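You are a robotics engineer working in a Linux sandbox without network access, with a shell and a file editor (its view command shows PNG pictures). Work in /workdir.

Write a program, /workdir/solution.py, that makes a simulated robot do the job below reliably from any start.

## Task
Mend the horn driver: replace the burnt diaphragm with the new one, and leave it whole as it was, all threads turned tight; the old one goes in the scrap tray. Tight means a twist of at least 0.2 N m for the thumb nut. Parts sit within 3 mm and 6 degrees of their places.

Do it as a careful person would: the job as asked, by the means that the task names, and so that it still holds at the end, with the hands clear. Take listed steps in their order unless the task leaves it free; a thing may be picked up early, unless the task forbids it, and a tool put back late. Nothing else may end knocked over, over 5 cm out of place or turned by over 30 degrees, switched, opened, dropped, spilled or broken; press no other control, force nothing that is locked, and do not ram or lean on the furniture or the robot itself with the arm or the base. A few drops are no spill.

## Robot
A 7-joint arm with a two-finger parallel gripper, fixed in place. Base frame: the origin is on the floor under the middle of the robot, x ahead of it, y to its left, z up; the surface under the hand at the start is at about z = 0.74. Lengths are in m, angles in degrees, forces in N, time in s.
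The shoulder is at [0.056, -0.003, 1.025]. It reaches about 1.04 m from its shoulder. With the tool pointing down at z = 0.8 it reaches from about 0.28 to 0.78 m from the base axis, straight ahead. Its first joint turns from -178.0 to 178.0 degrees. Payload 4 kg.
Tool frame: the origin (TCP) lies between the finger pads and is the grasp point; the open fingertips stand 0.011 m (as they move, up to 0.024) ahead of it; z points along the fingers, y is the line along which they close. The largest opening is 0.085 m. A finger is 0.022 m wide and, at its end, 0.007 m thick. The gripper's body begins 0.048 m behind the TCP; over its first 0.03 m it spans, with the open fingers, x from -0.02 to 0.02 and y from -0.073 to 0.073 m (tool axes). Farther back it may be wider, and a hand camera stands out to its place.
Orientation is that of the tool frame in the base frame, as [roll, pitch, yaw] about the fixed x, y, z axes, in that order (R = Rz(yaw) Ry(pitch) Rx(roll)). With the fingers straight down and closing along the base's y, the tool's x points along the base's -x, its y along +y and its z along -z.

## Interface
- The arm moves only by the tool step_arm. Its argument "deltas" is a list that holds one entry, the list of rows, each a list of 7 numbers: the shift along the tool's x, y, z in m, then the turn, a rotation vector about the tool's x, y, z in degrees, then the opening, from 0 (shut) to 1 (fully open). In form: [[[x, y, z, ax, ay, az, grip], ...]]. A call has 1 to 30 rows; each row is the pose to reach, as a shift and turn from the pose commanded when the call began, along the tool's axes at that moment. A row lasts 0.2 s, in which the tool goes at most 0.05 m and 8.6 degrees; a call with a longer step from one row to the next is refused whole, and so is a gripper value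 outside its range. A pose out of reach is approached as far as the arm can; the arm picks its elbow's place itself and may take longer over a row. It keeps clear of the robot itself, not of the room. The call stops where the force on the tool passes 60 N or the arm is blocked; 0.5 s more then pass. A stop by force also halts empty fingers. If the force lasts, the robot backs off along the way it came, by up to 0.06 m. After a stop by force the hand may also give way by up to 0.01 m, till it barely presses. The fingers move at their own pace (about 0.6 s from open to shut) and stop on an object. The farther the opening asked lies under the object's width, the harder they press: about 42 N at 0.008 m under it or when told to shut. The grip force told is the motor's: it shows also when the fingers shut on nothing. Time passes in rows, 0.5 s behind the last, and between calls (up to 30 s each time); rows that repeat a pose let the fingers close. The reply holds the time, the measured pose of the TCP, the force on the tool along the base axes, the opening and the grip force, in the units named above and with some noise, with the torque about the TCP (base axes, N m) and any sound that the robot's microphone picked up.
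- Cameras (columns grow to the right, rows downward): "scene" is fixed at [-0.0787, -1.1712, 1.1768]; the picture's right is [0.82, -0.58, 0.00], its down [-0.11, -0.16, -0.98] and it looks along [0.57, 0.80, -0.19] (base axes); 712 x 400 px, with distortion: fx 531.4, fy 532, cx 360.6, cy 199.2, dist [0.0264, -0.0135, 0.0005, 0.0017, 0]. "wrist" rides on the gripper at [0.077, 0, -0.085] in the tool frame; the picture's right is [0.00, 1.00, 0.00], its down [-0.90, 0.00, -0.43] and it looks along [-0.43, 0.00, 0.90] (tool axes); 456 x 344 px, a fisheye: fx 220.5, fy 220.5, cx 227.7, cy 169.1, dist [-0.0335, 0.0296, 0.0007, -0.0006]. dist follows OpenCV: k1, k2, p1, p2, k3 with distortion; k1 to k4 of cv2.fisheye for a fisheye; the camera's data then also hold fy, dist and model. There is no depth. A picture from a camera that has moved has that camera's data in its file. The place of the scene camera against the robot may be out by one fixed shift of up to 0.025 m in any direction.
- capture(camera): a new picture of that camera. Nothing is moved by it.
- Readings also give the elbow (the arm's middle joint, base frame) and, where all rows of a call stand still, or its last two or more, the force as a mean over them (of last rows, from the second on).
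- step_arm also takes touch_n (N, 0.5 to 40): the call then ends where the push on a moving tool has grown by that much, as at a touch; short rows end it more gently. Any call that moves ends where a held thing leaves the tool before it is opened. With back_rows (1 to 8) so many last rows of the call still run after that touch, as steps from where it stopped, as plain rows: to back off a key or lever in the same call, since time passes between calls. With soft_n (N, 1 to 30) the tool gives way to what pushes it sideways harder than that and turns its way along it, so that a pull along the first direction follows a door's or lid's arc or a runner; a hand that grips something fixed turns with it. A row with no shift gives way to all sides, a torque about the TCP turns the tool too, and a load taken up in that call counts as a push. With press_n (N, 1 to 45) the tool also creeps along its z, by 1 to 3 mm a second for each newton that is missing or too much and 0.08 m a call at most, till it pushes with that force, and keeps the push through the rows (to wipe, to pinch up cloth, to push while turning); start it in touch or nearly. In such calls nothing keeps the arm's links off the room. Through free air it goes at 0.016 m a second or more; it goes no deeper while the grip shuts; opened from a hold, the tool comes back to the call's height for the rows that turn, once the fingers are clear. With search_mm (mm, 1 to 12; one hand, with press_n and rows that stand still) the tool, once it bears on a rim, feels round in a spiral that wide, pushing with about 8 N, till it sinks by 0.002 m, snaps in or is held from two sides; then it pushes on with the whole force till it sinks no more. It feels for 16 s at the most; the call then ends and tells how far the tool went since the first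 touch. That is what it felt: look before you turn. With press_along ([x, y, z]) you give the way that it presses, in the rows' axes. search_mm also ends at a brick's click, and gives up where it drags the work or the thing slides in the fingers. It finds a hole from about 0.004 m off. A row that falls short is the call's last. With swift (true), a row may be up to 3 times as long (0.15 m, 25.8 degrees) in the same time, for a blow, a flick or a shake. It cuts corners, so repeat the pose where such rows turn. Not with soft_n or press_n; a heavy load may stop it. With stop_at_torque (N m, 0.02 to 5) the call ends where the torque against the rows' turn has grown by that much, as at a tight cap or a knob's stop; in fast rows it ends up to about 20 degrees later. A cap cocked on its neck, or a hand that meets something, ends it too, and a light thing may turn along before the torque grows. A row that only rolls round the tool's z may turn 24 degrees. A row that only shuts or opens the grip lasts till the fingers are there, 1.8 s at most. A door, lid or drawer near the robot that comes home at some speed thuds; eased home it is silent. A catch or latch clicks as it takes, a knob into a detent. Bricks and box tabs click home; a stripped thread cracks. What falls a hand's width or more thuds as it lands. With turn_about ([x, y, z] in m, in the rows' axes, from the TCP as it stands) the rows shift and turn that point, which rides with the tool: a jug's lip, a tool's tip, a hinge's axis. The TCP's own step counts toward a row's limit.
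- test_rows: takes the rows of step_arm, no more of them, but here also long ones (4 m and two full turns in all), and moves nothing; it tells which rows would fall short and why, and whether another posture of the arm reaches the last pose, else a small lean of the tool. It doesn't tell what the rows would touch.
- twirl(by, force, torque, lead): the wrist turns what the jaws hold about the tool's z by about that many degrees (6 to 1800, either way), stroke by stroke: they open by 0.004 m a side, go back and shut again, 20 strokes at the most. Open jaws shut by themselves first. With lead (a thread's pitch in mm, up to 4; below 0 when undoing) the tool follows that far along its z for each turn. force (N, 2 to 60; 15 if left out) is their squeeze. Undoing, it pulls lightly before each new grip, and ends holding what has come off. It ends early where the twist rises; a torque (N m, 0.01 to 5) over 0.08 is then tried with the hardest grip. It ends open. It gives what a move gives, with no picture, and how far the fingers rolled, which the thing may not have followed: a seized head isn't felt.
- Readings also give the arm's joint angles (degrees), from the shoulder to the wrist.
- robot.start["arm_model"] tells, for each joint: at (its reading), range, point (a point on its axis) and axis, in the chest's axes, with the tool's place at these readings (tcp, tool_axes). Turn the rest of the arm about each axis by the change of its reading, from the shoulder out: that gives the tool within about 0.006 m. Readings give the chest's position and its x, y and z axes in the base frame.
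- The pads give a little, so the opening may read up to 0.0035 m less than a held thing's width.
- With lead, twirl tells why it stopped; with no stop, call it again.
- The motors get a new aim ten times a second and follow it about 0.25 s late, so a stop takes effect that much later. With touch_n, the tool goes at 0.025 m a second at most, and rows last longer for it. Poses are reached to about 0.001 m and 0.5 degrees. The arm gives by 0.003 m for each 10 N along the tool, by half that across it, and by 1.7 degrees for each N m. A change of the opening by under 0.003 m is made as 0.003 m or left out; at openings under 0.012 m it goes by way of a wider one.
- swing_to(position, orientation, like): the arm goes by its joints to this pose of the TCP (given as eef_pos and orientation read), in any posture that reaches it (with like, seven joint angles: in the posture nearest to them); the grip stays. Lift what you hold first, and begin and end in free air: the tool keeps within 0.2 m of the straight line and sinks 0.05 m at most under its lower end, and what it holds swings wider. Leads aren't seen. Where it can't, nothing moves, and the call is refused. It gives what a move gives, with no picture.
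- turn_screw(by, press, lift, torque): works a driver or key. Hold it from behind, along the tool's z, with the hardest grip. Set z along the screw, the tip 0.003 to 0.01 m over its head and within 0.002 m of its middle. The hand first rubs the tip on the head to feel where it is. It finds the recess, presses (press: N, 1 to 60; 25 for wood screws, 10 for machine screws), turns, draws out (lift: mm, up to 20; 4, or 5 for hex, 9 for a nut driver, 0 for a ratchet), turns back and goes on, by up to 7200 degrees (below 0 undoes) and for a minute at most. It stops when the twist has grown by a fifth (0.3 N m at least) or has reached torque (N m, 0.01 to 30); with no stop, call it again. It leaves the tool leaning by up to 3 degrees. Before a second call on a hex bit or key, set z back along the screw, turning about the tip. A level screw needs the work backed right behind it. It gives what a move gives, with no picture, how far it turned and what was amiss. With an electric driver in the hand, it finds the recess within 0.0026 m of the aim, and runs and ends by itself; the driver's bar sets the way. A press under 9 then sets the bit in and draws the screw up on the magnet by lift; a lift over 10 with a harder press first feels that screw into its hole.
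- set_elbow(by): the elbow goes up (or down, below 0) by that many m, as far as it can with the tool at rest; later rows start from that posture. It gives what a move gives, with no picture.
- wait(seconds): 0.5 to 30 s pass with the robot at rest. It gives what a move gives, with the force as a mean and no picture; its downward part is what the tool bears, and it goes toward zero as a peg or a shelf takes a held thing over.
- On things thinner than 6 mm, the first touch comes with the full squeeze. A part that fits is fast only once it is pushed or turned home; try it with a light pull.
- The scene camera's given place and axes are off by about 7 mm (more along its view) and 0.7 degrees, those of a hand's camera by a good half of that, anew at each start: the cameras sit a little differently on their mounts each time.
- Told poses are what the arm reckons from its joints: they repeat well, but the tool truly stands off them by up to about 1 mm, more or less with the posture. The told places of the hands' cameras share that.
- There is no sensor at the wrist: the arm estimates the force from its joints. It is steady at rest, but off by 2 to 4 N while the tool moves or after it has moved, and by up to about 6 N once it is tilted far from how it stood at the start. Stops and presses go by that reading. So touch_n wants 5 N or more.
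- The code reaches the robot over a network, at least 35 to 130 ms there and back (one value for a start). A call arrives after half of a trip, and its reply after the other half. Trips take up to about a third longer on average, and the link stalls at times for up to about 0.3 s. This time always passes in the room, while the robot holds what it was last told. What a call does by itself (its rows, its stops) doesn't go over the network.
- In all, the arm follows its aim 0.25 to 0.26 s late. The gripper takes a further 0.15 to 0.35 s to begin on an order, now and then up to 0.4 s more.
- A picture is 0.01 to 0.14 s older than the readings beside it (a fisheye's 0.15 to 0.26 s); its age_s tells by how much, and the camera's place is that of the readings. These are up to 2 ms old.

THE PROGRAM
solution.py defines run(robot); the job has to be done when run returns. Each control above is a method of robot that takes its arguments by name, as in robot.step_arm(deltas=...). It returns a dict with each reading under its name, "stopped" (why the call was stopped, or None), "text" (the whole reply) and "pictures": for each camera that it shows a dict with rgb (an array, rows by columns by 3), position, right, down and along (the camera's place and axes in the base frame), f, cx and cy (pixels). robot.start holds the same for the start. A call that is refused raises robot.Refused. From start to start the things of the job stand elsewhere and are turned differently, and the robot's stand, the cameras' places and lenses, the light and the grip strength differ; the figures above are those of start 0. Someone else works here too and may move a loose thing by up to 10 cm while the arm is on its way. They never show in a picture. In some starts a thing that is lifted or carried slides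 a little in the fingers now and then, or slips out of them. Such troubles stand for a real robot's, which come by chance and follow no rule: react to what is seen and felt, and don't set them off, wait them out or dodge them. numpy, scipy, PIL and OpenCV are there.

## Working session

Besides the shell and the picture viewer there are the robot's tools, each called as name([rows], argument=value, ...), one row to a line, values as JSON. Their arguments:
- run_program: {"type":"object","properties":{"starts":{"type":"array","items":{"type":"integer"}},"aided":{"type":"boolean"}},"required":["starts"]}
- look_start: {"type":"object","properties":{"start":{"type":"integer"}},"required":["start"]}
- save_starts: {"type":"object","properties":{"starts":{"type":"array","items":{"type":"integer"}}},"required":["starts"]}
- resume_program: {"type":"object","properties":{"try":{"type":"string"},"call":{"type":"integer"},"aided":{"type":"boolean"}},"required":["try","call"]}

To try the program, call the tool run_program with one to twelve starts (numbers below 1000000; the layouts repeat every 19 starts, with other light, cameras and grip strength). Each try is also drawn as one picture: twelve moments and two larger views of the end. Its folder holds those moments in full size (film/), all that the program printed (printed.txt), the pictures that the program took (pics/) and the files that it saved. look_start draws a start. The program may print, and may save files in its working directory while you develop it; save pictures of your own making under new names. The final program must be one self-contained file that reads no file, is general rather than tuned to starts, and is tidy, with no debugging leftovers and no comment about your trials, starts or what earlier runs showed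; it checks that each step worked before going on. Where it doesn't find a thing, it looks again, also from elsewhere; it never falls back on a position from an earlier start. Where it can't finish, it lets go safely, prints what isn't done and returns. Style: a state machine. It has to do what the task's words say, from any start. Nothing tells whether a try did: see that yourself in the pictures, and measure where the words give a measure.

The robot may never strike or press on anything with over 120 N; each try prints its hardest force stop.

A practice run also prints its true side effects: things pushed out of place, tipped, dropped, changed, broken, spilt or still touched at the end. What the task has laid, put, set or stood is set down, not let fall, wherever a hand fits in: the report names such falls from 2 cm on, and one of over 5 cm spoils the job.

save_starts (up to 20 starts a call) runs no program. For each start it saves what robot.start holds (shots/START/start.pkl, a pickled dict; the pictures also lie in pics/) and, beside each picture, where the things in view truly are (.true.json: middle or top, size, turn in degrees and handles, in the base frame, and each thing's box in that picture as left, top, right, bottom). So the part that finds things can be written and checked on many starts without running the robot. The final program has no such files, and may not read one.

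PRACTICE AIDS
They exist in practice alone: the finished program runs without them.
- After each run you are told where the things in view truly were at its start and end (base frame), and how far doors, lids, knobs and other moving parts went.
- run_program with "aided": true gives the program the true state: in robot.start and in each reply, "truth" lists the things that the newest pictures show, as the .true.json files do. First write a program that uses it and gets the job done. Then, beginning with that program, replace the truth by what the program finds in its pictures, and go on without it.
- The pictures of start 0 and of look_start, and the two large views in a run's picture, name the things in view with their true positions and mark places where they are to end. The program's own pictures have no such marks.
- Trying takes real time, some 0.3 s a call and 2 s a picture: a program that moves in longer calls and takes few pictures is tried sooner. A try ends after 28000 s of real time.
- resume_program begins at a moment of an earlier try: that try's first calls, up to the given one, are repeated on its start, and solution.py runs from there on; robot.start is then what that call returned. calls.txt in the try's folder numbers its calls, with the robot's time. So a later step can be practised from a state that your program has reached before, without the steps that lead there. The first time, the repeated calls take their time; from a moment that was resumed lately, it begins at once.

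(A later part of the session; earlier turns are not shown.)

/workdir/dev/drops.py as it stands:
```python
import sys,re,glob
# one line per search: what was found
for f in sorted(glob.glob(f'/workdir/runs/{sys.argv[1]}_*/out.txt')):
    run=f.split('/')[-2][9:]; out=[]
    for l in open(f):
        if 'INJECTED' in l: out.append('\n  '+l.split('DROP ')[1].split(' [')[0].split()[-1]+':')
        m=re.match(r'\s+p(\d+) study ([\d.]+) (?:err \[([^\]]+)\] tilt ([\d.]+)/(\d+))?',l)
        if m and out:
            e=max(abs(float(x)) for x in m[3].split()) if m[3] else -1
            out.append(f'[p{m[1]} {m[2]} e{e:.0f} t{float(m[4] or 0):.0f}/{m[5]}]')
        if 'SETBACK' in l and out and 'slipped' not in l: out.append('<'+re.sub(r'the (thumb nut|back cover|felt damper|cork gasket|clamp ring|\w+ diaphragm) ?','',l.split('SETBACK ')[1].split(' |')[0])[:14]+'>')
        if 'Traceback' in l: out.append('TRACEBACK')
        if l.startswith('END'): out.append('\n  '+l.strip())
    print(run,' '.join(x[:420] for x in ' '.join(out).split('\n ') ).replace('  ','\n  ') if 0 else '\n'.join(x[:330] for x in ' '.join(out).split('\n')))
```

run_program(starts=[22,26,28,30,31,32,34,59,60,62,64,65], aided=true)

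```text
start 22: the program ran to its end; ended at 1863 s after 683 calls; force stops 0; side effects: none; picture: runs/017_start22/film.png
truly, at the start (base frame, m): driver magnet middle [0.671, 0.122, 0.803], turned -99.0 degrees; new diaphragm middle [0.561, -0.117, 0.76], turned -130.0 degrees; cork gasket middle [0.671, 0.122, 0.817], turned -99.0 degrees; clamp ring middle [0.671, 0.122, 0.829], turned -99.0 degrees; back cover middle [0.686, 0.12, 0.851], turned -99.0 degrees; thumb nut middle [0.73, 0.112, 0.859], turned -99.0 degrees; thumb nut middle [0.65, 0.178, 0.859], turned -99.0 degrees; thumb nut middle [0.633, 0.075, 0.859], turned -99.0 degrees; burnt diaphragm middle [0.671, 0.122, 0.816], turned -99.0 degrees; scrap tray top [0.665, -0.28, 0.752], turned -90.0 degrees
truly, at the end (base frame, m): driver magnet middle [0.672, 0.122, 0.803], turned -99.0 degrees; new diaphragm middle [0.672, 0.123, 0.816], turned -116.0 degrees; cork gasket middle [0.673, 0.124, 0.817], turned -89.0 degrees; clamp ring middle [0.671, 0.123, 0.829], turned -106.0 degrees; back cover middle [0.667, 0.137, 0.851], turned 21.0 degrees; thumb nut middle [0.672, 0.076, 0.815], turned -101.0 degrees; thumb nut middle [0.651, 0.178, 0.859], turned -36.0 degrees; thumb nut middle [0.634, 0.076, 0.859], turned 57.0 degrees; burnt diaphragm middle [0.652, -0.275, 0.764], turned 177.0 degrees; scrap tray top [0.665, -0.28, 0.752], turned -90.0 degrees; yellow duster middle [0.882, 0.319, 0.758], its own corners [[0.931, 0.43, 0.744], [0.894, 0.338, 0.741], [0.824, 0.202, 0.741], [0.779, 0.248, 0.742]], 20% lying open; grey bench mat middle [0.615, 0.04, 0.744], turned -90.0 degrees; red jack plug middle [0.57, 0.667, 0.755], turned -90.0 degrees
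The driver is not mended: the thumb nut is not to be found.
Not done: the thumb nut in its seat.

start 26: the program ran to its end; ended at 1502 s after 616 calls; force stops 0; side effects: none; picture: runs/017_start26/film.png
truly, at the start (base frame, m): driver magnet middle [0.572, 0.149, 0.803], turned -101.0 degrees; new diaphragm middle [0.503, -0.121, 0.76], turned 43.0 degrees; cork gasket middle [0.572, 0.149, 0.817], turned -101.0 degrees; clamp ring middle [0.572, 0.149, 0.829], turned -101.0 degrees; back cover middle [0.587, 0.146, 0.851], turned -101.0 degrees; thumb nut middle [0.631, 0.138, 0.859], turned -101.0 degrees; thumb nut middle [0.553, 0.206, 0.859], turned -101.0 degrees; thumb nut middle [0.533, 0.104, 0.859], turned -101.0 degrees; burnt diaphragm middle [0.572, 0.149, 0.816], turned -101.0 degrees; scrap tray top [0.707, -0.253, 0.752], turned -88.0 degrees
truly, at the end (base frame, m): driver magnet middle [0.572, 0.149, 0.803], turned -101.0 degrees; new diaphragm middle [0.572, 0.149, 0.816], turned 49.0 degrees; cork gasket middle [0.573, 0.15, 0.817], turned -113.0 degrees; clamp ring middle [0.573, 0.149, 0.829], turned 47.0 degrees; back cover middle [0.568, 0.163, 0.851], turned 19.0 degrees; thumb nut middle [0.631, 0.138, 0.859], turned -36.0 degrees; thumb nut middle [0.553, 0.206, 0.859], turned -74.0 degrees; thumb nut middle [0.533, 0.104, 0.859], turned -95.0 degrees; burnt diaphragm middle [0.696, -0.252, 0.764], turned -57.0 degrees; scrap tray top [0.707, -0.253, 0.752], turned -88.0 degrees; grey bench mat middle [0.648, 0.066, 0.744], turned -88.0 degrees; yellow duster middle [0.932, 0.319, 0.758], its own corners [[0.981, 0.43, 0.744], [0.944, 0.338, 0.741], [0.874, 0.202, 0.741], [0.829, 0.248,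 0.742]], 20% lying open
The driver is mended.

start 28: the program ran to its end; ended at 1500 s after 594 calls; force stops 0; side effects: none; picture: runs/017_start28/film.png
truly, at the start (base frame, m): driver magnet middle [0.624, 0.123, 0.803], turned -113.0 degrees; new diaphragm middle [0.533, -0.045, 0.76], turned 135.0 degrees; cork gasket middle [0.624, 0.123, 0.817], turned -113.0 degrees; clamp ring middle [0.624, 0.123, 0.829], turned -113.0 degrees; back cover middle [0.638, 0.117, 0.851], turned -113.0 degrees; thumb nut middle [0.679, 0.099, 0.859], turned -113.0 degrees; thumb nut middle [0.617, 0.182, 0.859], turned -113.0 degrees; thumb nut middle [0.576, 0.087, 0.859], turned -113.0 degrees; burnt diaphragm middle [0.624, 0.123, 0.816], turned -113.0 degrees; scrap tray top [0.655, -0.225, 0.752], turned -87.0 degrees; grey bench mat middle [0.588, 0.092, 0.744], turned -87.0 degrees
truly, at the end (base frame, m): driver magnet middle [0.625, 0.123, 0.803], turned -113.0 degrees; new diaphragm middle [0.625, 0.123, 0.816], turned 117.0 degrees; cork gasket middle [0.626, 0.122, 0.817], turned -117.0 degrees; clamp ring middle [0.626, 0.123, 0.829], turned -110.0 degrees; back cover middle [0.624, 0.137, 0.851], turned 6.0 degrees; thumb nut middle [0.68, 0.099, 0.859], turned 165.0 degrees; thumb nut middle [0.618, 0.182, 0.859], turned -43.0 degrees; thumb nut middle [0.577, 0.087, 0.859], turned -174.0 degrees; burnt diaphragm middle [0.646, -0.226, 0.764], turned -55.0 degrees; scrap tray top [0.656, -0.225, 0.752], turned -87.0 degrees; grey bench mat middle [0.589, 0.092, 0.744], turned -87.0 degrees; scrap tray middle [0.656, -0.225, 0.76], turned -87.0 degrees; driver leaflet middle [0.88, -0.18, 0.873], turned -90.0 degrees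; yellow duster middle [0.882, 0.419, 0.758], its own corners [[0.931, 0.53, 0.744], [0.894, 0.438, 0.741], [0.824, 0.302, 0.741], [0.779, 0.348, 0.742]], 20% lying open
The driver is mended.

start 30: the program ran to its end; ended at 1523 s after 607 calls; force stops 0; side effects: none; picture: runs/017_start30/film.png
truly, at the start (base frame, m): driver magnet middle [0.621, 0.098, 0.803], turned -52.0 degrees; new diaphragm middle [0.565, -0.138, 0.76], turned -153.0 degrees; cork gasket middle [0.621, 0.098, 0.817], turned -52.0 degrees; clamp ring middle [0.621, 0.098, 0.829], turned -52.0 degrees; back cover middle [0.633, 0.108, 0.851], turned -52.0 degrees; thumb nut middle [0.668, 0.135, 0.859], turned -52.0 degrees; thumb nut middle [0.565, 0.121, 0.859], turned -52.0 degrees; thumb nut middle [0.63, 0.039, 0.859], turned -52.0 degrees; burnt diaphragm middle [0.621, 0.098, 0.816], turned -52.0 degrees; scrap tray top [0.665, -0.28, 0.752], turned -90.0 degrees; grey bench mat middle [0.615, 0.04, 0.744], turned -90.0 degrees
truly, at the end (base frame, m): driver magnet middle [0.622, 0.099, 0.803], turned -52.0 degrees; new diaphragm middle [0.622, 0.099, 0.816], turned -147.0 degrees; cork gasket middle [0.622, 0.098, 0.817], turned -23.0 degrees; clamp ring middle [0.621, 0.099, 0.829], turned -66.0 degrees; back cover middle [0.633, 0.109, 0.851], turned -52.0 degrees; thumb nut middle [0.669, 0.136, 0.859], turned -18.0 degrees; thumb nut middle [0.566, 0.121, 0.859], turned -23.0 degrees; thumb nut middle [0.63, 0.039, 0.859], turned -53.0 degrees; burnt diaphragm middle [0.661, -0.28, 0.764], turned 73.0 degrees; scrap tray top [0.665, -0.28, 0.752], turned -90.0 degrees; grey bench mat middle [0.615, 0.04, 0.744], turned -90.0 degrees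; yellow duster middle [0.882, 0.319, 0.758], its own corners [[0.931, 0.43, 0.744], [0.894, 0.338, 0.741], [0.824, 0.202, 0.741], [0.779, 0.248, 0.742]], 20% lying open; scrap tray middle [0.665, -0.28, 0.76], turned -90.0 degrees
The driver is mended.

start 31: the program ran to its end; ended at 315 s after 84 calls; force stops 0; side effects: none; picture: runs/017_start31/film.png
truly, at the start (base frame, m): driver magnet middle [0.63, 0.027, 0.803], turned -133.0 degrees; new diaphragm middle [0.496, -0.245, 0.76], turned 38.0 degrees; cork gasket middle [0.63, 0.027, 0.817], turned -133.0 degrees; clamp ring middle [0.63, 0.027, 0.829], turned -133.0 degrees; back cover middle [0.641, 0.016, 0.851], turned -133.0 degrees; thumb nut middle [0.673, -0.014, 0.859], turned -133.0 degrees; thumb nut middle [0.643, 0.085, 0.859], turned -133.0 degrees; thumb nut middle [0.572, 0.009, 0.859], turned -133.0 degrees; burnt diaphragm middle [0.63, 0.027, 0.816], turned -133.0 degrees; scrap tray top [0.665, -0.38, 0.752], turned -90.0 degrees
truly, at the end (base frame, m): driver magnet middle [0.63, 0.027, 0.803], turned -133.0 degrees; new diaphragm middle [0.496, -0.245, 0.76], turned 38.0 degrees; cork gasket middle [0.63, 0.027, 0.817], turned -133.0 degrees; clamp ring middle [0.63, 0.027, 0.829], turned -133.0 degrees; back cover middle [0.641, 0.016, 0.851], turned -133.0 degrees; thumb nut middle [0.674, -0.014, 0.859], turned -133.0 degrees; thumb nut middle [0.608, 0.121, 0.759], turned -47.0 degrees; thumb nut middle [0.572, 0.009, 0.859], turned -133.0 degrees; burnt diaphragm middle [0.63, 0.027, 0.816], turned -133.0 degrees; scrap tray top [0.665, -0.38, 0.752], turned -90.0 degrees; grey bench mat middle [0.615, -0.06, 0.744], turned -90.0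 degrees; yellow duster middle [0.882, 0.219, 0.758], its own corners [[0.931, 0.33, 0.744], [0.893, 0.239, 0.741], [0.824, 0.102, 0.741], [0.779, 0.148, 0.742]], 20% lying open
The driver is not mended: there is no room to take the thumb nut.
Not done: the thumb nut on the bench.
Not done: the thumb nut on the bench.
Not done: the thumb nut on the bench.
Not done: the back cover on the bench.
Not done: the felt damper on the bench.
Not done: the clamp ring on the bench.
Not done: the cork gasket on the bench.
Not done: the burnt diaphragm in the scrap tray.
Not done: the new diaphragm in its seat.
Not done: the cork gasket in its seat.
Not done: the clamp ring in its seat.
Not done: the felt damper in its seat.
Not done: the back cover in its seat.
Not done: the thumb nut in its seat.
Not done: the thumb nut in its seat.
Not done: the thumb nut in its seat.

start 32: the program ran to its end; ended at 1780 s after 610 calls; force stops 0; side effects: none; picture: runs/017_start32/film.png
truly, at the start (base frame, m): driver magnet middle [0.577, 0.196, 0.803], turned -44.0 degrees; new diaphragm middle [0.557, -0.043, 0.76], turned -38.0 degrees; cork gasket middle [0.577, 0.196, 0.817], turned -44.0 degrees; clamp ring middle [0.577, 0.196, 0.829], turned -44.0 degrees; back cover middle [0.587, 0.207, 0.851], turned -44.0 degrees; thumb nut middle [0.618, 0.239, 0.859], turned -44.0 degrees; thumb nut middle [0.518, 0.21, 0.859], turned -44.0 degrees; thumb nut middle [0.593, 0.138, 0.859], turned -44.0 degrees; burnt diaphragm middle [0.577, 0.196, 0.816], turned -44.0 degrees; scrap tray top [0.665, -0.18, 0.752], turned -90.0 degrees; scrap tray middle [0.665, -0.18, 0.76], turned -90.0 degrees
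truly, at the end (base frame, m): driver magnet middle [0.577, 0.196, 0.803], turned -44.0 degrees; new diaphragm middle [0.577, 0.195, 0.816], turned -23.0 degrees; cork gasket middle [0.577, 0.196, 0.817], turned -43.0 degrees; clamp ring middle [0.576, 0.196, 0.829], turned 51.0 degrees; back cover middle [0.586, 0.207, 0.851], turned -44.0 degrees; thumb nut middle [0.618, 0.239, 0.859], turned 88.0 degrees; thumb nut middle [0.518, 0.21, 0.859], turned 33.0 degrees; thumb nut middle [0.593, 0.138, 0.859], turned 36.0 degrees; burnt diaphragm middle [0.665, -0.18, 0.764], turned -132.0 degrees; scrap tray top [0.665, -0.18, 0.752], turned -90.0 degrees; grey bench mat middle [0.615, 0.14, 0.744], turned -90.0 degrees; yellow duster middle [0.882, 0.419, 0.758], its own corners [[0.931, 0.53, 0.744], [0.894, 0.438, 0.741], [0.824, 0.302, 0.741], [0.779, 0.348, 0.742]], 20% lying open; scrap tray middle [0.665, -0.18, 0.76], turned -90.0 degrees
The driver is mended.

start 34: the program ran to its end; ended at 539 s after 163 calls; force stops 0; side effects: none; picture: runs/017_start34/film.png
truly, at the start (base frame, m): driver magnet middle [0.61, 0.115, 0.803], turned -96.0 degrees; new diaphragm middle [0.466, -0.18, 0.76], turned 68.0 degrees; cork gasket middle [0.61, 0.115, 0.817], turned -96.0 degrees; clamp ring middle [0.61, 0.115, 0.829], turned -96.0 degrees; back cover middle [0.625, 0.114, 0.851], turned -96.0 degrees; thumb nut middle [0.67, 0.109, 0.859], turned -96.0 degrees; thumb nut middle [0.586, 0.17, 0.859], turned -96.0 degrees; thumb nut middle [0.575, 0.066, 0.859], turned -96.0 degrees; burnt diaphragm middle [0.61, 0.115, 0.816], turned -96.0 degrees; scrap tray top [0.661, -0.316, 0.752], turned -90.0 degrees; grey bench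 mat middle [0.611, 0.004, 0.744], turned -90.0 degrees
truly, at the end (base frame, m): driver magnet middle [0.611, 0.115, 0.803], turned -96.0 degrees; new diaphragm middle [0.466, -0.18, 0.76], turned 68.0 degrees; cork gasket middle [0.611, 0.115, 0.817], turned -96.0 degrees; clamp ring middle [0.611, 0.115, 0.829], turned -96.0 degrees; back cover middle [0.626, 0.114, 0.851], turned -96.0 degrees; thumb nut middle [0.717, -0.009, 0.762], turned 9.0 degrees; thumb nut middle [0.508, 0.228, 0.762], turned 116.0 degrees; thumb nut middle [0.557, 0.025, 0.762], turned -32.0 degrees; burnt diaphragm middle [0.611, 0.115, 0.816], turned -96.0 degrees; scrap tray top [0.661, -0.316, 0.752], turned -90.0 degrees; grey bench mat middle [0.611, 0.004, 0.744], turned -90.0 degrees; scrap tray middle [0.661, -0.316, 0.76], turned -90.0 degrees; driver leaflet middle [0.886, -0.313, 0.873], turned -89.0 degrees; yellow duster middle [0.882, 0.269, 0.758], its own corners [[0.931, 0.38, 0.744], [0.894, 0.288, 0.741], [0.824, 0.152, 0.741], [0.779, 0.198, 0.742]], 20% lying open
The driver is not mended: there is no free place for the thumb nut.
Not done: the thumb nut on the bench.
Not done: the back cover on the bench.
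Not done: the felt damper on the bench.
Not done: the clamp ring on the bench.
Not done: the cork gasket on the bench.
Not done: the burnt diaphragm in the scrap tray.
Not done: the new diaphragm in its seat.
Not done: the cork gasket in its seat.
Not done: the clamp ring in its seat.
Not done: the felt damper in its seat.
Not done: the back cover in its seat.
Not done: the thumb nut in its seat.
Not done: the thumb nut in its seat.
Not done: the thumb nut in its seat.

start 59: the program ran to its end; ended at 1718 s after 664 calls; force stops 0; side effects: none; picture: runs/017_start59/film.png
truly, at the start (base frame, m): driver magnet middle [0.621, 0.158, 0.803], turned -129.0 degrees; new diaphragm middle [0.559, -0.053, 0.76], turned 69.0 degrees; cork gasket middle [0.621, 0.158, 0.817], turned -129.0 degrees; clamp ring middle [0.621, 0.158, 0.829], turned -129.0 degrees; back cover middle [0.633, 0.149, 0.851], turned -129.0 degrees; thumb nut middle [0.668, 0.121, 0.859], turned -129.0 degrees; thumb nut middle [0.63, 0.218, 0.859], turned -129.0 degrees; thumb nut middle [0.565, 0.136, 0.859], turned -129.0 degrees; burnt diaphragm middle [0.621, 0.158, 0.816], turned -129.0 degrees; scrap tray top [0.697, -0.202, 0.752], turned -90.0 degrees; grey bench mat middle [0.645, 0.118, 0.744], turned -90.0 degrees
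truly, at the end (base frame, m): driver magnet middle [0.622, 0.159, 0.803], turned -129.0 degrees; new diaphragm middle [0.622, 0.158, 0.816], turned 54.0 degrees; cork gasket middle [0.622, 0.159, 0.817], turned -128.0 degrees; clamp ring middle [0.622, 0.159, 0.829], turned -128.0 degrees; back cover middle [0.634, 0.149, 0.851], turned -129.0 degrees; thumb nut middle [0.669, 0.121, 0.859], turned -62.0 degrees; thumb nut middle [0.631, 0.218, 0.859], turned 110.0 degrees; thumb nut middle [0.566, 0.137, 0.859], turned -53.0 degrees; burnt diaphragm middle [0.683, -0.201, 0.764], turned 179.0 degrees; scrap tray top [0.697, -0.202, 0.752], turned -90.0 degrees; grey bench mat middle [0.646, 0.118, 0.744], turned -90.0 degrees; scrap tray middle [0.697, -0.202, 0.76], turned -90.0 degrees; yellow duster middle [0.932, 0.369, 0.758], its own corners [[0.981, 0.48, 0.744], [0.944, 0.388, 0.741], [0.874, 0.252, 0.741], [0.829, 0.298, 0.742]], 20% lying open
The driver is mended.

start 60: the program ran to its end; ended at 1326 s after 489 calls; force stops 0; side effects: none; picture: runs/017_start60/film.png
truly, at the start (base frame, m): driver magnet middle [0.671, 0.122, 0.803], turned -99.0 degrees; new diaphragm middle [0.561, -0.117, 0.76], turned -130.0 degrees; cork gasket middle [0.671, 0.122, 0.817], turned -99.0 degrees; clamp ring middle [0.671, 0.122, 0.829], turned -99.0 degrees; back cover middle [0.686, 0.12, 0.851], turned -99.0 degrees; thumb nut middle [0.73, 0.112, 0.859], turned -99.0 degrees; thumb nut middle [0.65, 0.178, 0.859], turned -99.0 degrees; thumb nut middle [0.633, 0.075, 0.859], turned -99.0 degrees; burnt diaphragm middle [0.671, 0.122, 0.816], turned -99.0 degrees; scrap tray top [0.665, -0.28, 0.752], turned -90.0 degrees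; scrap tray middle [0.665, -0.28, 0.76], turned -90.0 degrees
truly, at the end (base frame, m): driver magnet middle [0.672, 0.122, 0.803], turned -99.0 degrees; back cover middle [0.687, 0.119, 0.851], turned -99.0 degrees; thumb nut middle [0.731, 0.112, 0.859], turned -29.0 degrees; thumb nut middle [0.65, 0.178, 0.859], turned -43.0 degrees; thumb nut middle [0.634, 0.075, 0.859], turned -78.0 degrees; burnt diaphragm middle [0.654, -0.281, 0.764], turned 120.0 degrees; scrap tray top [0.665, -0.28, 0.752], turned -90.0 degrees; grey bench mat middle [0.615, 0.04, 0.744], turned -90.0 degrees; yellow duster middle [0.882, 0.319, 0.758], its own corners [[0.931, 0.43, 0.744], [0.894, 0.338, 0.741], [0.824, 0.202, 0.741], [0.779, 0.248, 0.742]], 20% lying open
The driver is mended.

start 62: the program ran to its end; ended at 1489 s after 608 calls; force stops 0; side effects: none; picture: runs/017_start62/film.png
truly, at the start (base frame, m): driver magnet middle [0.646, 0.035, 0.803], turned -61.0 degrees; new diaphragm middle [0.462, -0.146, 0.76], turned 156.0 degrees; cork gasket middle [0.646, 0.035, 0.817], turned -61.0 degrees; clamp ring middle [0.646, 0.035, 0.829], turned -61.0 degrees; back cover middle [0.659, 0.042, 0.851], turned -61.0 degrees; thumb nut middle [0.698, 0.064, 0.859], turned -61.0 degrees; thumb nut middle [0.594, 0.066, 0.859], turned -61.0 degrees; thumb nut middle [0.644, -0.025, 0.859], turned -61.0 degrees; burnt diaphragm middle [0.646, 0.035, 0.816], turned -61.0 degrees; scrap tray top [0.665, -0.28, 0.752], turned -90.0 degrees
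truly, at the end (base frame, m): driver magnet middle [0.647, 0.035, 0.803], turned -61.0 degrees; new diaphragm middle [0.648, 0.035, 0.816], turned 126.0 degrees; cork gasket middle [0.648, 0.035, 0.817], turned -31.0 degrees; clamp ring middle [0.648, 0.035, 0.829], turned -46.0 degrees; back cover middle [0.661, 0.042, 0.851], turned -62.0 degrees; thumb nut middle [0.7, 0.063, 0.859], turned -11.0 degrees; thumb nut middle [0.596, 0.066, 0.859], turned 103.0 degrees; thumb nut middle [0.646, -0.025, 0.859], turned -8.0 degrees; burnt diaphragm middle [0.665, -0.279, 0.764], turned 102.0 degrees; scrap tray top [0.666, -0.28, 0.752], turned -90.0 degrees; grey bench mat middle [0.616, 0.04, 0.744], turned -90.0 degrees; scrap tray middle [0.666, -0.28, 0.76], turned -90.0 degrees; driver leaflet middle [0.88, -0.28, 0.873], turned -90.0 degrees; yellow duster middle [0.882, 0.319, 0.758], its own corners [[0.931, 0.43, 0.744], [0.894, 0.338, 0.741], [0.824, 0.202, 0.741], [0.779, 0.248, 0.742]], 20% lying open
The driver is mended.

start 64: the program ran to its end; ended at 1435 s after 560 calls; force stops 0; side effects: none; picture: runs/017_start64/film.png
truly, at the start (base frame, m): driver magnet middle [0.572, 0.149, 0.803], turned -101.0 degrees; new diaphragm middle [0.503, -0.12, 0.76], turned 43.0 degrees; cork gasket middle [0.572, 0.149, 0.817], turned -101.0 degrees; clamp ring middle [0.572, 0.149, 0.829], turned -101.0 degrees; back cover middle [0.587, 0.146, 0.851], turned -101.0 degrees; thumb nut middle [0.631, 0.138, 0.859], turned -101.0 degrees; thumb nut middle [0.552, 0.206, 0.859], turned -101.0 degrees; thumb nut middle [0.533, 0.104, 0.859], turned -101.0 degrees; burnt diaphragm middle [0.572, 0.149, 0.816], turned -101.0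 degrees; scrap tray top [0.707, -0.252, 0.752], turned -88.0 degrees
truly, at the end (base frame, m): driver magnet middle [0.574, 0.15, 0.803], turned -101.0 degrees; new diaphragm middle [0.574, 0.15, 0.816], turned 80.0 degrees; cork gasket middle [0.575, 0.151, 0.817], turned -148.0 degrees; clamp ring middle [0.574, 0.15, 0.829], turned -100.0 degrees; back cover middle [0.589, 0.147, 0.851], turned -101.0 degrees; thumb nut middle [0.632, 0.138, 0.859], turned -47.0 degrees; thumb nut middle [0.554, 0.206, 0.859], turned -71.0 degrees; thumb nut middle [0.534, 0.104, 0.859], turned 95.0 degrees; burnt diaphragm middle [0.698, -0.253, 0.764], turned 122.0 degrees; scrap tray top [0.708, -0.252, 0.752], turned -88.0 degrees; grey bench mat middle [0.648, 0.066, 0.744], turned -88.0 degrees; yellow duster middle [0.932, 0.319, 0.758], its own corners [[0.981, 0.43, 0.744], [0.943, 0.339, 0.741], [0.874, 0.202, 0.741], [0.829, 0.248, 0.742]], 20% lying open
The driver is mended.

start 65: the program ran to its end; ended at 956 s after 392 calls; force stops 0; side effects: none; picture: runs/017_start65/film.png
truly, at the start (base frame, m): driver magnet middle [0.5, 0.239, 0.803], turned -49.0 degrees; new diaphragm middle [0.461, -0.006, 0.76], turned -10.0 degrees; cork gasket middle [0.5, 0.239, 0.817], turned -49.0 degrees; clamp ring middle [0.5, 0.239, 0.829], turned -49.0 degrees; back cover middle [0.511, 0.249, 0.851], turned -49.0 degrees; thumb nut middle [0.545, 0.278, 0.859], turned -49.0 degrees; thumb nut middle [0.443, 0.259, 0.859], turned -49.0 degrees; thumb nut middle [0.511, 0.18, 0.859], turned -49.0 degrees; burnt diaphragm middle [0.5, 0.239, 0.816], turned -49.0 degrees; scrap tray top [0.651, -0.171, 0.752], turned -87.0 degrees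; grey bench mat middle [0.582, 0.146, 0.744], turned -87.0 degrees; scrap tray middle [0.651, -0.171, 0.76], turned -87.0 degrees
truly, at the end (base frame, m): driver magnet middle [0.5, 0.238, 0.803], turned -49.0 degrees; new diaphragm middle [0.461, -0.006, 0.76], turned -10.0 degrees; cork gasket middle [0.618, 0.254, 0.752], turned -57.0 degrees; clamp ring middle [0.633, 0.164, 0.756], turned -50.0 degrees; felt damper middle [0.502, 0.099, 0.758], turned -75.0 degrees; back cover middle [0.608, 0.486, 0.76], turned -49.0 degrees; thumb nut middle [0.367, 0.333, 0.754], turned 44.0 degrees; thumb nut middle [0.561, 0.116, 0.762], turned 15.0 degrees; burnt diaphragm middle [0.586, -0.04, 0.76], turned -126.0 degrees; scrap tray top [0.651, -0.171, 0.752], turned -87.0 degrees; scrap tray middle [0.651, -0.171, 0.76], turned -87.0 degrees; grey bench mat middle [0.582, 0.145, 0.744], turned -87.0 degrees; driver leaflet middle [0.88, -0.18, 0.873], turned -90.0 degrees
The driver is not mended: the burnt diaphragm has slipped out.
Not done: the burnt diaphragm in the scrap tray.
Not done: the new diaphragm in its seat.
Not done: the cork gasket in its seat.
Not done: the clamp ring in its seat.
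Not done: the felt damper in its seat.
Not done: the back cover in its seat.
Not done: the thumb nut in its seat.
Not done: the thumb nut in its seat.
Not done: the thumb nut in its seat.
```

```bash
cd /workdir; python dev/drops.py 017; grep -v "^ok\|^none" /tmp/bm_all.txt; grep -c . /tmp/bm_all.txt
```

```text
22 
  cover: [p29 0.61 e7 t68/68] 
  damper: [p41 0.81 e3 t1/0] 
  ring: [p48 0.71 e1 t32/31] 
  gasket: [p61 0.82 e1 t0/0] 
  cover: [p105 0.29 e434 t102/0] [p108 0.73 e0 t0/0] 
  nut: [p128 0.69 e1 t68/71] 
  nut: [p147 0.64 e1 t70/72] <there is no ro> [p151 0.37 e10 t144/72] [p154 0.06 e148 t0/72] [p158 0.25 e144 t114/0] [p161 0.27 e196 t0/0] [p165 0.34 e151 t93/0] [p168 0.24 e24 t141/0] [p172 0.33 e6 t180/0] [p175 0.28 e348 t0/72] [p179 0.64 e1 t73/72] <there is no ro> [p183 0.38 e7 t79/72] [p186 0.10 e153 t0/72] [p190 0.27 e122 
  END 683 1862.8 4095 left 1 the thumb nut is not to be found
26 
  nut: [p20 0.74 e1 t0/0] 
  nut: [p26 0.65 e1 t72/72] 
  ring: [p48 0.74 e1 t0/0] 
  diaphragm: [p67 0.55 e1 t0/0] 
  gasket: [p79 0.59 e1 t10/10] 
  ring: [p91 0.75 e1 t0/180] 
  cover: [p109 0.63 e1 t6/6] 
  nut: [p122 0.75 e1 t0/0] 
  nut: [p136 0.73 e2 t0/0] 
  nut: [p150 0.69 e1 t0/0] <is not where i> [p165 0.55 e1 t0/0] 
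  END 616 1502.1 3411 left 0
28 
  nut: [p20 0.75 e0 t180/180] [p28 0.64 e0 t88/90] 
  nut: [p39 0.69 e1 t71/71] 
  ring: [p61 0.69 e1 t25/26] 
  diaphragm: [p84 0.67 e0 t0/0] [p117 0.16 e165 t114/0] [p120 0.73 e1 t0/0] 
  nut: [p132 0.79 e0 t0/0] 
  nut: [p146 0.78 e0 t0/0] 
  END 594 1499.8 3507 left 0
30 
  nut: [p16 0.76 e0 t0/0] 
  nut: [p26 0.68 e0 t70/72] 
  damper: [p43 0.69 e3 t1/0] 
  gasket: [p60 0.81 e1 t1/0] 
  diaphragm: [p67 0.71 e1 t0/0] <has moved> <is not where i> [p74 0.62 e1 t0/0] <there is no ro> [p89 0.76 e1 t0/0] 
  ring: [p101 0.79 e1 t0/0] 
  damper: [p114 0.70 e1 t2/0] 
  cover: [p126 0.67 e3 t18/17] 
  nut: [p143 0.76 e0 t0/0] 
  END 607 1523.3 3546 left 0
31 
  nut: [p16 0.63 e1 t73/72] <there is no ro> [p20 0.65 e1 t71/72] <there is no ro> [p24 0.66 e1 t71/72] <there is no ro> 
  END 84 314.8 748 left 16 there is no room to take the thumb nut
32 
  cover: [p29 0.47 e4 t69/69] [p32 0.08 e256 t0/69] [p36 0.16 e90 t107/69] [p39 0.11 e104 t105/69] [p43 0.35 e321 t116/69] [p46 0.31 e467 t90/69] [p51 0.47 e4 t69/69] [p54 0.18 e69 t80/69] [p58 0.20 e54 t114/69] [p61 0.39 e441 t91/69] [p78 0.64 e1 t8/6] 
  ring: [p112 0.70 e1 t0/180] 
  cover: [p130 0.57 e1 t6/5] 
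  nut: [p142 0.53 e2 t67/71] 
  nut: [p169 0.71 e1 t0/0] 
  END 610 1780.0 4481 left 0
34 
  nut: [p16 0.70 e1 t70/71] 
  nut: [p27 0.80 e0 t0/0] 
  nut: [p33 0.71 e1 t180/180] <there is no fr> <there is no fr> <there is no fr> <there is no fr> <there is no fr> <there is no fr> <there is no fr> <there is no fr> <there is no fr> <there is no fr> <there is no fr> <there is no fr> <there is no fr> <there is no fr> <there is no fr> <there is no fr> <there is no fr> <there is n
  END 163 538.5 3033 left 14 there is no free place for the thumb nut
59 
  nut: [p16 0.71 e1 t70/72] 
  nut: [p27 0.84 e0 t0/0] 
  gasket: [p53 0.81 e0 t0/0] 
  damper: [p86 0.47 e247 t27/90] [p89 0.10 e138 t0/90] [p93 0.41 e248 t30/90] [p96 0.39 e-1 t0/None] [p100 0.32 e-1 t0/None] [p103 0.33 e250 t16/90] [p107 0.09 e-1 t0/None] [p110 0.05 e-1 t0/None] [p114 0.52 e1 t93/90] [p122 0.51 e2 t89/90] [p136 0.70 e0 t0/180] 
  cover: [p143 0.17 e58 t180/0] [p146 0.71 e0 t0/0] 
  nut: [p158 0.71 e0 t0/0] 
  nut: [p186 0.82 e0 t0/0] 
  END 664 1718.2 3953 left 0
60 
  nut: [p16 0.79 e1 t0/0] 
  nut: [p26 0.81 e1 t6/0] 
  cover: [p38 0.23 e52 t86/0] [p41 0.71 e1 t0/0] 
  ring: [p58 0.79 e0 t0/180] 
  nut: [p102 0.70 e1 t70/72] 
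  END 489 1326.4 3287 left 0
62 
  nut: [p20 0.64 e0 t70/72] [p28 0.68 e0 t70/72] 
  nut: [p39 0.74 e1 t0/0] 
  diaphragm: [p66 0.73 e1 t1/0] 
  diaphragm: [p80 0.66 e1 t3/3] 
  gasket: [p92 0.67 e1 t0/0] <the fingers do> 
  cover: [p115 0.67 e1 t18/18] 
  nut: [p127 0.77 e2 t7/0] 
  nut: [p146 0.77 e0 t0/0] 
  END 608 1489.3 3338 left 0
64 
  diaphragm: [p55 0.57 e1 t0/0] <has moved> <is not where i> [p67 0.70 e0 t0/0] 
  damper: [p84 0.76 e0 t0/0] 
  cover: [p96 0.16 e62 t92/0] [p99 0.63 e0 t0/0] 
  nut: [p111 0.78 e1 t0/0] [p125 0.64 e0 t71/71] [p133 0.66 e1 t70/71] 
  END 560 1434.8 3419 left 0
65 
  nut: [p16 0.72 e1 t0/0] 
  damper: [p36 0.65 e1 t0/0] 
  gasket: [p48 0.75 e1 t0/0] 
  diaphragm: [p55 0.59 e0 t180/180] [p63 0.61 e1 t180/180] [p71 0.54 e1 t179/180] [p79 0.60 e1 t180/180] [p87 0.62 e1 t179/180] [p95 0.60 e1 t180/180] [p103 0.56 e1 t179/180] [p111 0.61 e1 t179/180] 
  END 392 955.9 2343 left 9 the burnt diaphragm has slipped out
FALSE 016_71_139 thumb nu None old 0.27 new 0.39 raw 0.39 None 30s
MISS 016_51_108 felt dam 0 old 0.16 new 0.35 raw 0.35 [43. 10.] 8s
178
```

```bash
cd /workdir && ls && wc -l src/* && cat build.sh && ls runs | tail -15
```

```text
__pycache__
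bm
build.sh
dev
pics
runs
shots
solution.py
src
start0
  201 src/a_geometry.py
   70 src/b_parts.py
  210 src/c_vision.py
  143 src/d_chart.py
  139 src/e_arm.py
  362 src/f_bench.py
  190 src/g_find.py
  476 src/h_job.py
 1791 total
#!/bin/bash
# usage: build.sh final | build.sh [extra]
cd /workdir
if [ "$1" = final ]; then cat src/[a-h]_*.py > solution.py
else cat src/[a-h]_*.py dev/harness.py $(for x in "$@"; do echo dev/x_$x.py; done) > solution.py; fi
python -m py_compile solution.py && wc -l solution.py
016_start61
016_start63
016_start71
017_start22
017_start26
017_start28
017_start30
017_start31
017_start32
017_start34
017_start59
017_start60
017_start62
017_start64
017_start65
```

```bash
cd /workdir && cat src/a_*.py src/b_*.py
```

```text
"""Mends the horn driver: takes it apart, scraps the burnt diaphragm, and rebuilds it round the new one.

The wrist camera finds every part by fitting a model's edges to its pictures, before each grasp,
in the hand and after each release. Parts are set down and seated by touch. A part that has been
moved or has slipped out is searched for, turned upright if need be, and the job goes on.
"""
import itertools
from dataclasses import dataclass
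from enum import Enum, auto
from functools import cached_property, lru_cache
from typing import NamedTuple

import cv2
import numpy as np
from scipy.spatial.transform import Rotation

MM = 1e-3
UP = np.array([0.0, 0.0, 1.0])


# ---------------------------------------------------------------- geometry

def pose(place=(0, 0, 0), turn=(0, 0, 0)):
    """A 4 x 4 pose from a place and a rotation vector in degrees."""
    matrix = np.eye(4)
    matrix[:3, :3] = cv2.Rodrigues(np.radians(np.array(turn, float)))[0]
    matrix[:3, 3] = place
    return matrix


def nudged(frame, shift=(0, 0, 0), turn=(0, 0, 0)):
    """The frame shifted along, and turned about, the base axes through its own origin."""
    result = pose(turn=turn) @ frame
    result[:3, 3] = frame[:3, 3] + shift
    return result


def inverse(frame):
    return np.linalg.inv(frame)


def placed(frame, points):
    return np.asarray(points) @ frame[:3, :3].T + frame[:3, 3]


def turn_of(frame):
    return Rotation.from_matrix(frame[:3, :3]).as_rotvec(degrees=True)


def turn_between(start, end):
    """The shortest rotation vector that takes one unit vector to another."""
    axis = np.cross(start, end)
    sine, cosine = np.linalg.norm(axis), np.dot(start, end)
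    axis = axis / sine if sine > 1e-9 else np.array([1.0, 0, 0])
    return axis * np.degrees(np.arctan2(sine, cosine))


def tilt_of(frame):
    return np.degrees(np.arccos(np.clip(frame[2, 2], -1, 1)))


def bearing(vector):
    return np.degrees(np.arctan2(vector[1], vector[0]))


def heading(angle):
    return np.array([np.cos(np.radians(angle)), np.sin(np.radians(angle)), 0.0])


def wrap(angle, period=360):
    return (angle + period / 2) % period - period / 2


def apart(one, other):
    """The distance between places, seen from above."""
    return np.linalg.norm(np.subtract(one, other)[..., :2], axis=-1)


def unit(vectors):
    return vectors / np.maximum(np.linalg.norm(vectors, axis=-1, keepdims=True), 1e-12)


class Shape:
    """A solid made of upright tubes (x, y, bore radius, radius, bottom, top) and of boxes
    (turn about z, x from, x to, y from, y to, z from, z to), given in mm. Of the rounded
    tubes only the top rim is a visible edge."""

    def __init__(self, tubes=(), boxes=(), rounded=(), spacing=1.5, edged=True):
        self.walls = np.array(tubes, float).reshape(-1, 6) * MM
        self.tubes = np.array([*tubes, *rounded], float).reshape(-1, 6) * MM
        self.boxes = [(pose(turn=UP * box[0])[:3, :3], np.array(box[1::2]) * MM, np.array(box[2::2]) * MM)
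                      for box in boxes]
        self.spacing = spacing * MM
        if edged:
            self.points, self.tangents = self.creases()

    def rims(self):
        """Every rim of a tube and long edge of a box, as points and their directions."""
        for index, (x, y, bore, radius, bottom, top) in enumerate(self.tubes):
            for r, z in itertools.product((bore, radius), (bottom, top) if index < len(self.walls) else (top,)):
                if r > 0:
                    angle = np.linspace(0, 2 * np.pi, max(16, int(2 * np.pi * r / self.spacing)), endpoint=False)
                    yield (np.c_[x + r * np.cos(angle), y + r * np.sin(angle), 0 * angle + z],
                           np.c_[-np.sin(angle), np.cos(angle), 0 * angle])
        for axes, low, high in self.boxes:
            x = np.arange(low[0] + self.spacing / 2, high[0], self.spacing)
            for y, z in itertools.product((low[1], high[1]), (low[2], high[2])):
                yield np.c_[x, 0 * x + y, 0 * x + z] @ axes.T, np.tile(axes[:, 0], (len(x), 1))

    def creases(self):
        """Those rims where the surface really bends, each once."""
        points, tangents = (np.vstack(group) for group in zip(*self.rims()))
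        across = np.cross(tangents, UP)
        filled = sum(self.distance(points + 0.2 * MM * (a * across + b * UP)) < 0 for a in (-1, 1) for b in (-1, 1))
        keep = np.intersect1d(np.flatnonzero(filled % 2), np.unique(points.round(5), axis=0, return_index=True)[1])
        return points[keep], tangents[keep]

    def edges(self, eye):
        """The creases and the outlines of the round walls, as seen from the eye."""
        points, tangents = [self.points], [self.tangents]
        for x, y, _, radius, bottom, top in self.walls:
            sight = eye[:2] - (x, y)
            if np.hypot(*sight) > radius * 1.05:
                z = np.arange(bottom + self.spacing, top - self.spacing / 2, self.spacing)
                for side in (-1, 1):
                    angle = np.arctan2(sight[1], sight[0]) + side * np.arccos(radius / np.hypot(*sight))
                    points.append(np.c_[0 * z + x + radius * np.cos(angle), 0 * z + y + radius * np.sin(angle), z])
                    tangents.append(np.tile(UP, (len(z), 1)))
        return np.vstack(points), np.vstack(tangents)

    def distance(self, points):
        """How far each point lies outside the solid (below 0: inside)."""
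        nearest = np.full(points.shape[:-1], np.inf)
        for x, y, bore, radius, bottom, top in self.tubes:
            r = np.hypot(points[..., 0] - x, points[..., 1] - y)
            across = np.maximum(r - radius, bore - r) if bore else r - radius
            along = np.maximum(points[..., 2] - top, bottom - points[..., 2])
            nearest = np.minimum(nearest, np.where((across > 0) & (along > 0), np.hypot(across, along),
                                                   np.maximum(across, along)))
        for axes, low, high in self.boxes:
            over = np.abs(points @ axes - (low + high) / 2) - (high - low) / 2
            nearest = np.minimum(nearest, np.linalg.norm(np.maximum(over, 0), axis=-1) + np.minimum(over.max(-1), 0))
        return nearest

    def hides(self, points, eye, slack=0.1 * MM):
        """Whether the solid, shrunk by the slack, lies between each point and the eye."""
        sight = eye - points + 1e-12
        hidden = np.zeros(len(points), bool)
        if len(self.tubes):
            x, y, bore, radius, bottom, top = self.tubes.T[..., None]
            ends = [(level - points[:, 2]) / sight[:, 2] for level in (bottom + slack, top - slack)]
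            first, last = np.maximum(np.minimum(*ends), 0), np.minimum(np.maximum(*ends), 1)
            dx, dy = points[:, 0] - x, points[:, 1] - y
            closest = -(dx * sight[:, 0] + dy * sight[:, 1]) / (sight[:, 0] ** 2 + sight[:, 1] ** 2)
            r_first, r_last, r_least = (np.hypot(dx + t * sight[:, 0], dy + t * sight[:, 1])
                                        for t in (first, last, np.clip(closest, first, last)))
            hidden |= ((first < last) & (r_least < radius - slack)
                       & (np.maximum(r_first, r_last) > bore + slack * (bore > 0))).any(0)
        for axes, low, high in self.boxes:
            ends = [(corner - points @ axes) / (sight @ axes) for corner in (low + slack, high - slack)]
            hidden |= np.maximum(np.minimum(*ends).max(1), 0) < np.minimum(np.maximum(*ends).min(1), 1)
        return hidden

    def skin(self, spacing):
        """Points all over the outside of the solid."""
        def spread(low, high):
            return np.linspace(low, high, int(np.ceil((high - low) / spacing)) + 1)

        points = []
        for x, y, _, radius, bottom, top in self.tubes:
            for z in spread(bottom, top):
                angle = spread(0, 2 * np.pi * radius)[1:] / radius
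                points.append(np.c_[x + radius * np.cos(angle), y + radius * np.sin(angle), 0 * angle + z])
        for axes, low, high in self.boxes:
            grid = np.array(list(itertools.product(*map(spread, low, high))))
            points.append(grid[(np.isclose(grid, low) | np.isclose(grid, high)).any(1)] @ axes.T)
        return np.vstack(points)


def fingertip(opening):
    """How far the fingertips stand ahead of the TCP at this opening."""
    return (11 + 0.94 * (np.sqrt(57.15 ** 2 - (opening / MM / 2 - 4.9) ** 2) - 43)) * MM


def finger_boxes(opening):
    tip, half = fingertip(opening) / MM, opening / MM / 2
    return [(side, *box) for side in (0, 180) for box in (
        (-11, 11, half, half + 7.5, tip - 19, tip), (-11, 11, half, half + 15, tip - 40, tip - 19),
        (-19, 19, max(half - 10, 0), half + 30, -50, tip - 40), (-20, 20, 0, 73, -78, -48))]


@lru_cache(None)
def hand_skin(*openings):
    """Points on the fingers at these openings and on all behind them, in the tool frame, with
    the room that each is to keep."""
    behind = Shape([(0, 0, 0, 40, -150, -78), (0, 0, 0, 48, -350, -150)],
                   [(0, 30, 102, -18, 18, -115, -73), (0, 30, 82, -47, 47, -165, -133), (0, -54, -30, -20, 20, -115, -73)],
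                   edged=False)
    points = np.vstack([behind.skin(14 * MM)] + [Shape(boxes=finger_boxes(opening), edged=False).skin(7 * MM)
                                                  for opening in openings])
    return points, np.clip(MM + 0.1 * (fingertip(max(openings)) - points[:, 2]), MM, 10 * MM)


# ---------------------------------------------------------------- the things of the job

TABLE_HEIGHT = 0.74
THIRDS = (0, 120, 240)
STUDS = [60 * heading(angle)[:2] for angle in THIRDS]
MAGNET = Shape([(0, 0, 0, 71.5, -8, 0), (0, 0, 0, 75.9, -48, -8)]
               + [(*at, 0, 6, 0, 35) for at in STUDS] + [(*at, 0, 2.8, 35, 55) for at in STUDS],
               rounded=[(0, 0, 0, 18, 0, 6)], spacing=2)
MAGNET_HEIGHT, CAP_HEIGHT = 56 * MM, 58.4 * MM
THREAD_LENGTH, PITCH = 6 * MM, 1 * MM
MAT_HALF, MAT_HEIGHT = np.array([0.44, 0.16]), 8 * MM
MAT = Shape(boxes=[(0, -440, 440, -160, 160, -8, 0)], edged=False)
TRAY = Shape(boxes=[box for turn, long, wide in ((0, 61, 56), (90, 56, 61), (180, 61, 56), (270, 56, 61))
                    for box in ((turn, -long, long, 0, wide, 0, 4), (turn, -long, long, wide, wide + 4, 0, 24))], edged=False)
TRAY_FLOOR = 4 * MM
TRAY_COLOUR, CREAM = (350, 368, 0.35, 1), (28, 80, 0.1, 0.33)


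@dataclass(frozen=True, eq=False)
class Kind:
    """What a part looks like and how it is handled. Sizes are in mm, heights over its foot."""
    name: str
    shape: Shape
    height: float
    radius: float
    rim: tuple                # radius and height of its plainest circle
    colour: tuple             # hue from, hue to, saturation from, saturation to
    bands: tuple              # width, bottom and top of each place to hold it by, the usual one first
    tips: float               # height of the fingertips in the usual hold
    lead_in: float            # how far over its seat it first meets what guides it
    shade: int = 0            # a grey part is lighter (1) or darker (-1) than the bench
    reversible: bool = False  # both faces are alike
    soft: bool = False        # it squashes in the grip

    @property
    def middle(self):
        return UP * self.height / 2 * MM

    @property
    def members(self):
        return [(self.shape, np.eye(4))]

    @cached_property
    def skin(self):
        return self.shape.skin(3 * MM)


DIAPHRAGM = Shape([(0, 0, 19, 29, 0, 9), (0, 0, 0, 22.25, 9, 18.3)], rounded=[(0, 0, 0, 19.7, 18.3, 19)])
BURNT = Kind('burnt diaphragm', DIAPHRAGM, 25, 29, (29, 9), (6, 26, 0.25, 1), ((57.5, 0, 9),), 2, 8)
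NEW = Kind('new diaphragm', DIAPHRAGM, 25, 29, (29, 9), (105, 170, 0.14, 1), ((57.5, 0, 9),), 2, 8)
GASKET = Kind('cork gasket', Shape([(0, 0, 23.35, 28.9, 0, 8)]),
              8, 29, (28.9, 8), (22, 70, 0.2, 0.7), ((57.5, 0, 8),), 2, 14, reversible=True)
RING = Kind('clamp ring', Shape([(0, 0, 23.4, 28.8, 0, 17), (0, 0, 18.4, 23.4, 8, 9.6)]),
            17, 29, (28.8, 17), (192, 235, 0.3, 1), ((57.5, 0, 17),), 3, 8, reversible=True)
FELT = Kind('felt damper', Shape([(0, 0, 0, 22.1, 0, 19.5)]),
            19.5, 22, (22.1, 19.5), (0, 360, 0, 0.12), ((44, 0, 19.5),), 9, 8, shade=1, reversible=True, soft=True)
COVER = Kind('back cover',
             Shape([(0, 0, 0, 31.9, 0, 6), (0, 0, 0, 27, 6, 22.2)] + [(*at, 4, 12.3, 0, 6) for at in STUDS],
                   [(angle, 20, 54, -8.1, 8.1, 0, 6) for angle in THIRDS], [(0, 0, 0, 25, 22.2, 23.7)]),
             24, 73, (27, 22.2), (0, 360, 0, 0.25), ((54, 6, 22), (63.8, 0, 6)), 8, 20, shade=-1)
NUT = Kind('thumb nut', Shape([(0, 0, 3.3, 7, 0, 18), (0, 0, 3.3, 12.65, 18, 28)], spacing=1),
           28, 13, (12.65, 28), (30, 68, 0.3, 1), ((25, 18, 28), (14, 0, 17)), 9, 8)
SEAT_HEIGHTS = {BURNT: 0, NEW: 0, GASKET: 9, RING: 17, FELT: 26.5, COVER: 35, NUT: 41}


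def seat_of(kind, stud=(0, 0)):
    """A part's pose in the assembled driver, from the middle of the magnet's top."""
    return pose(np.array([*stud, SEAT_HEIGHTS[kind]]) * MM)
```

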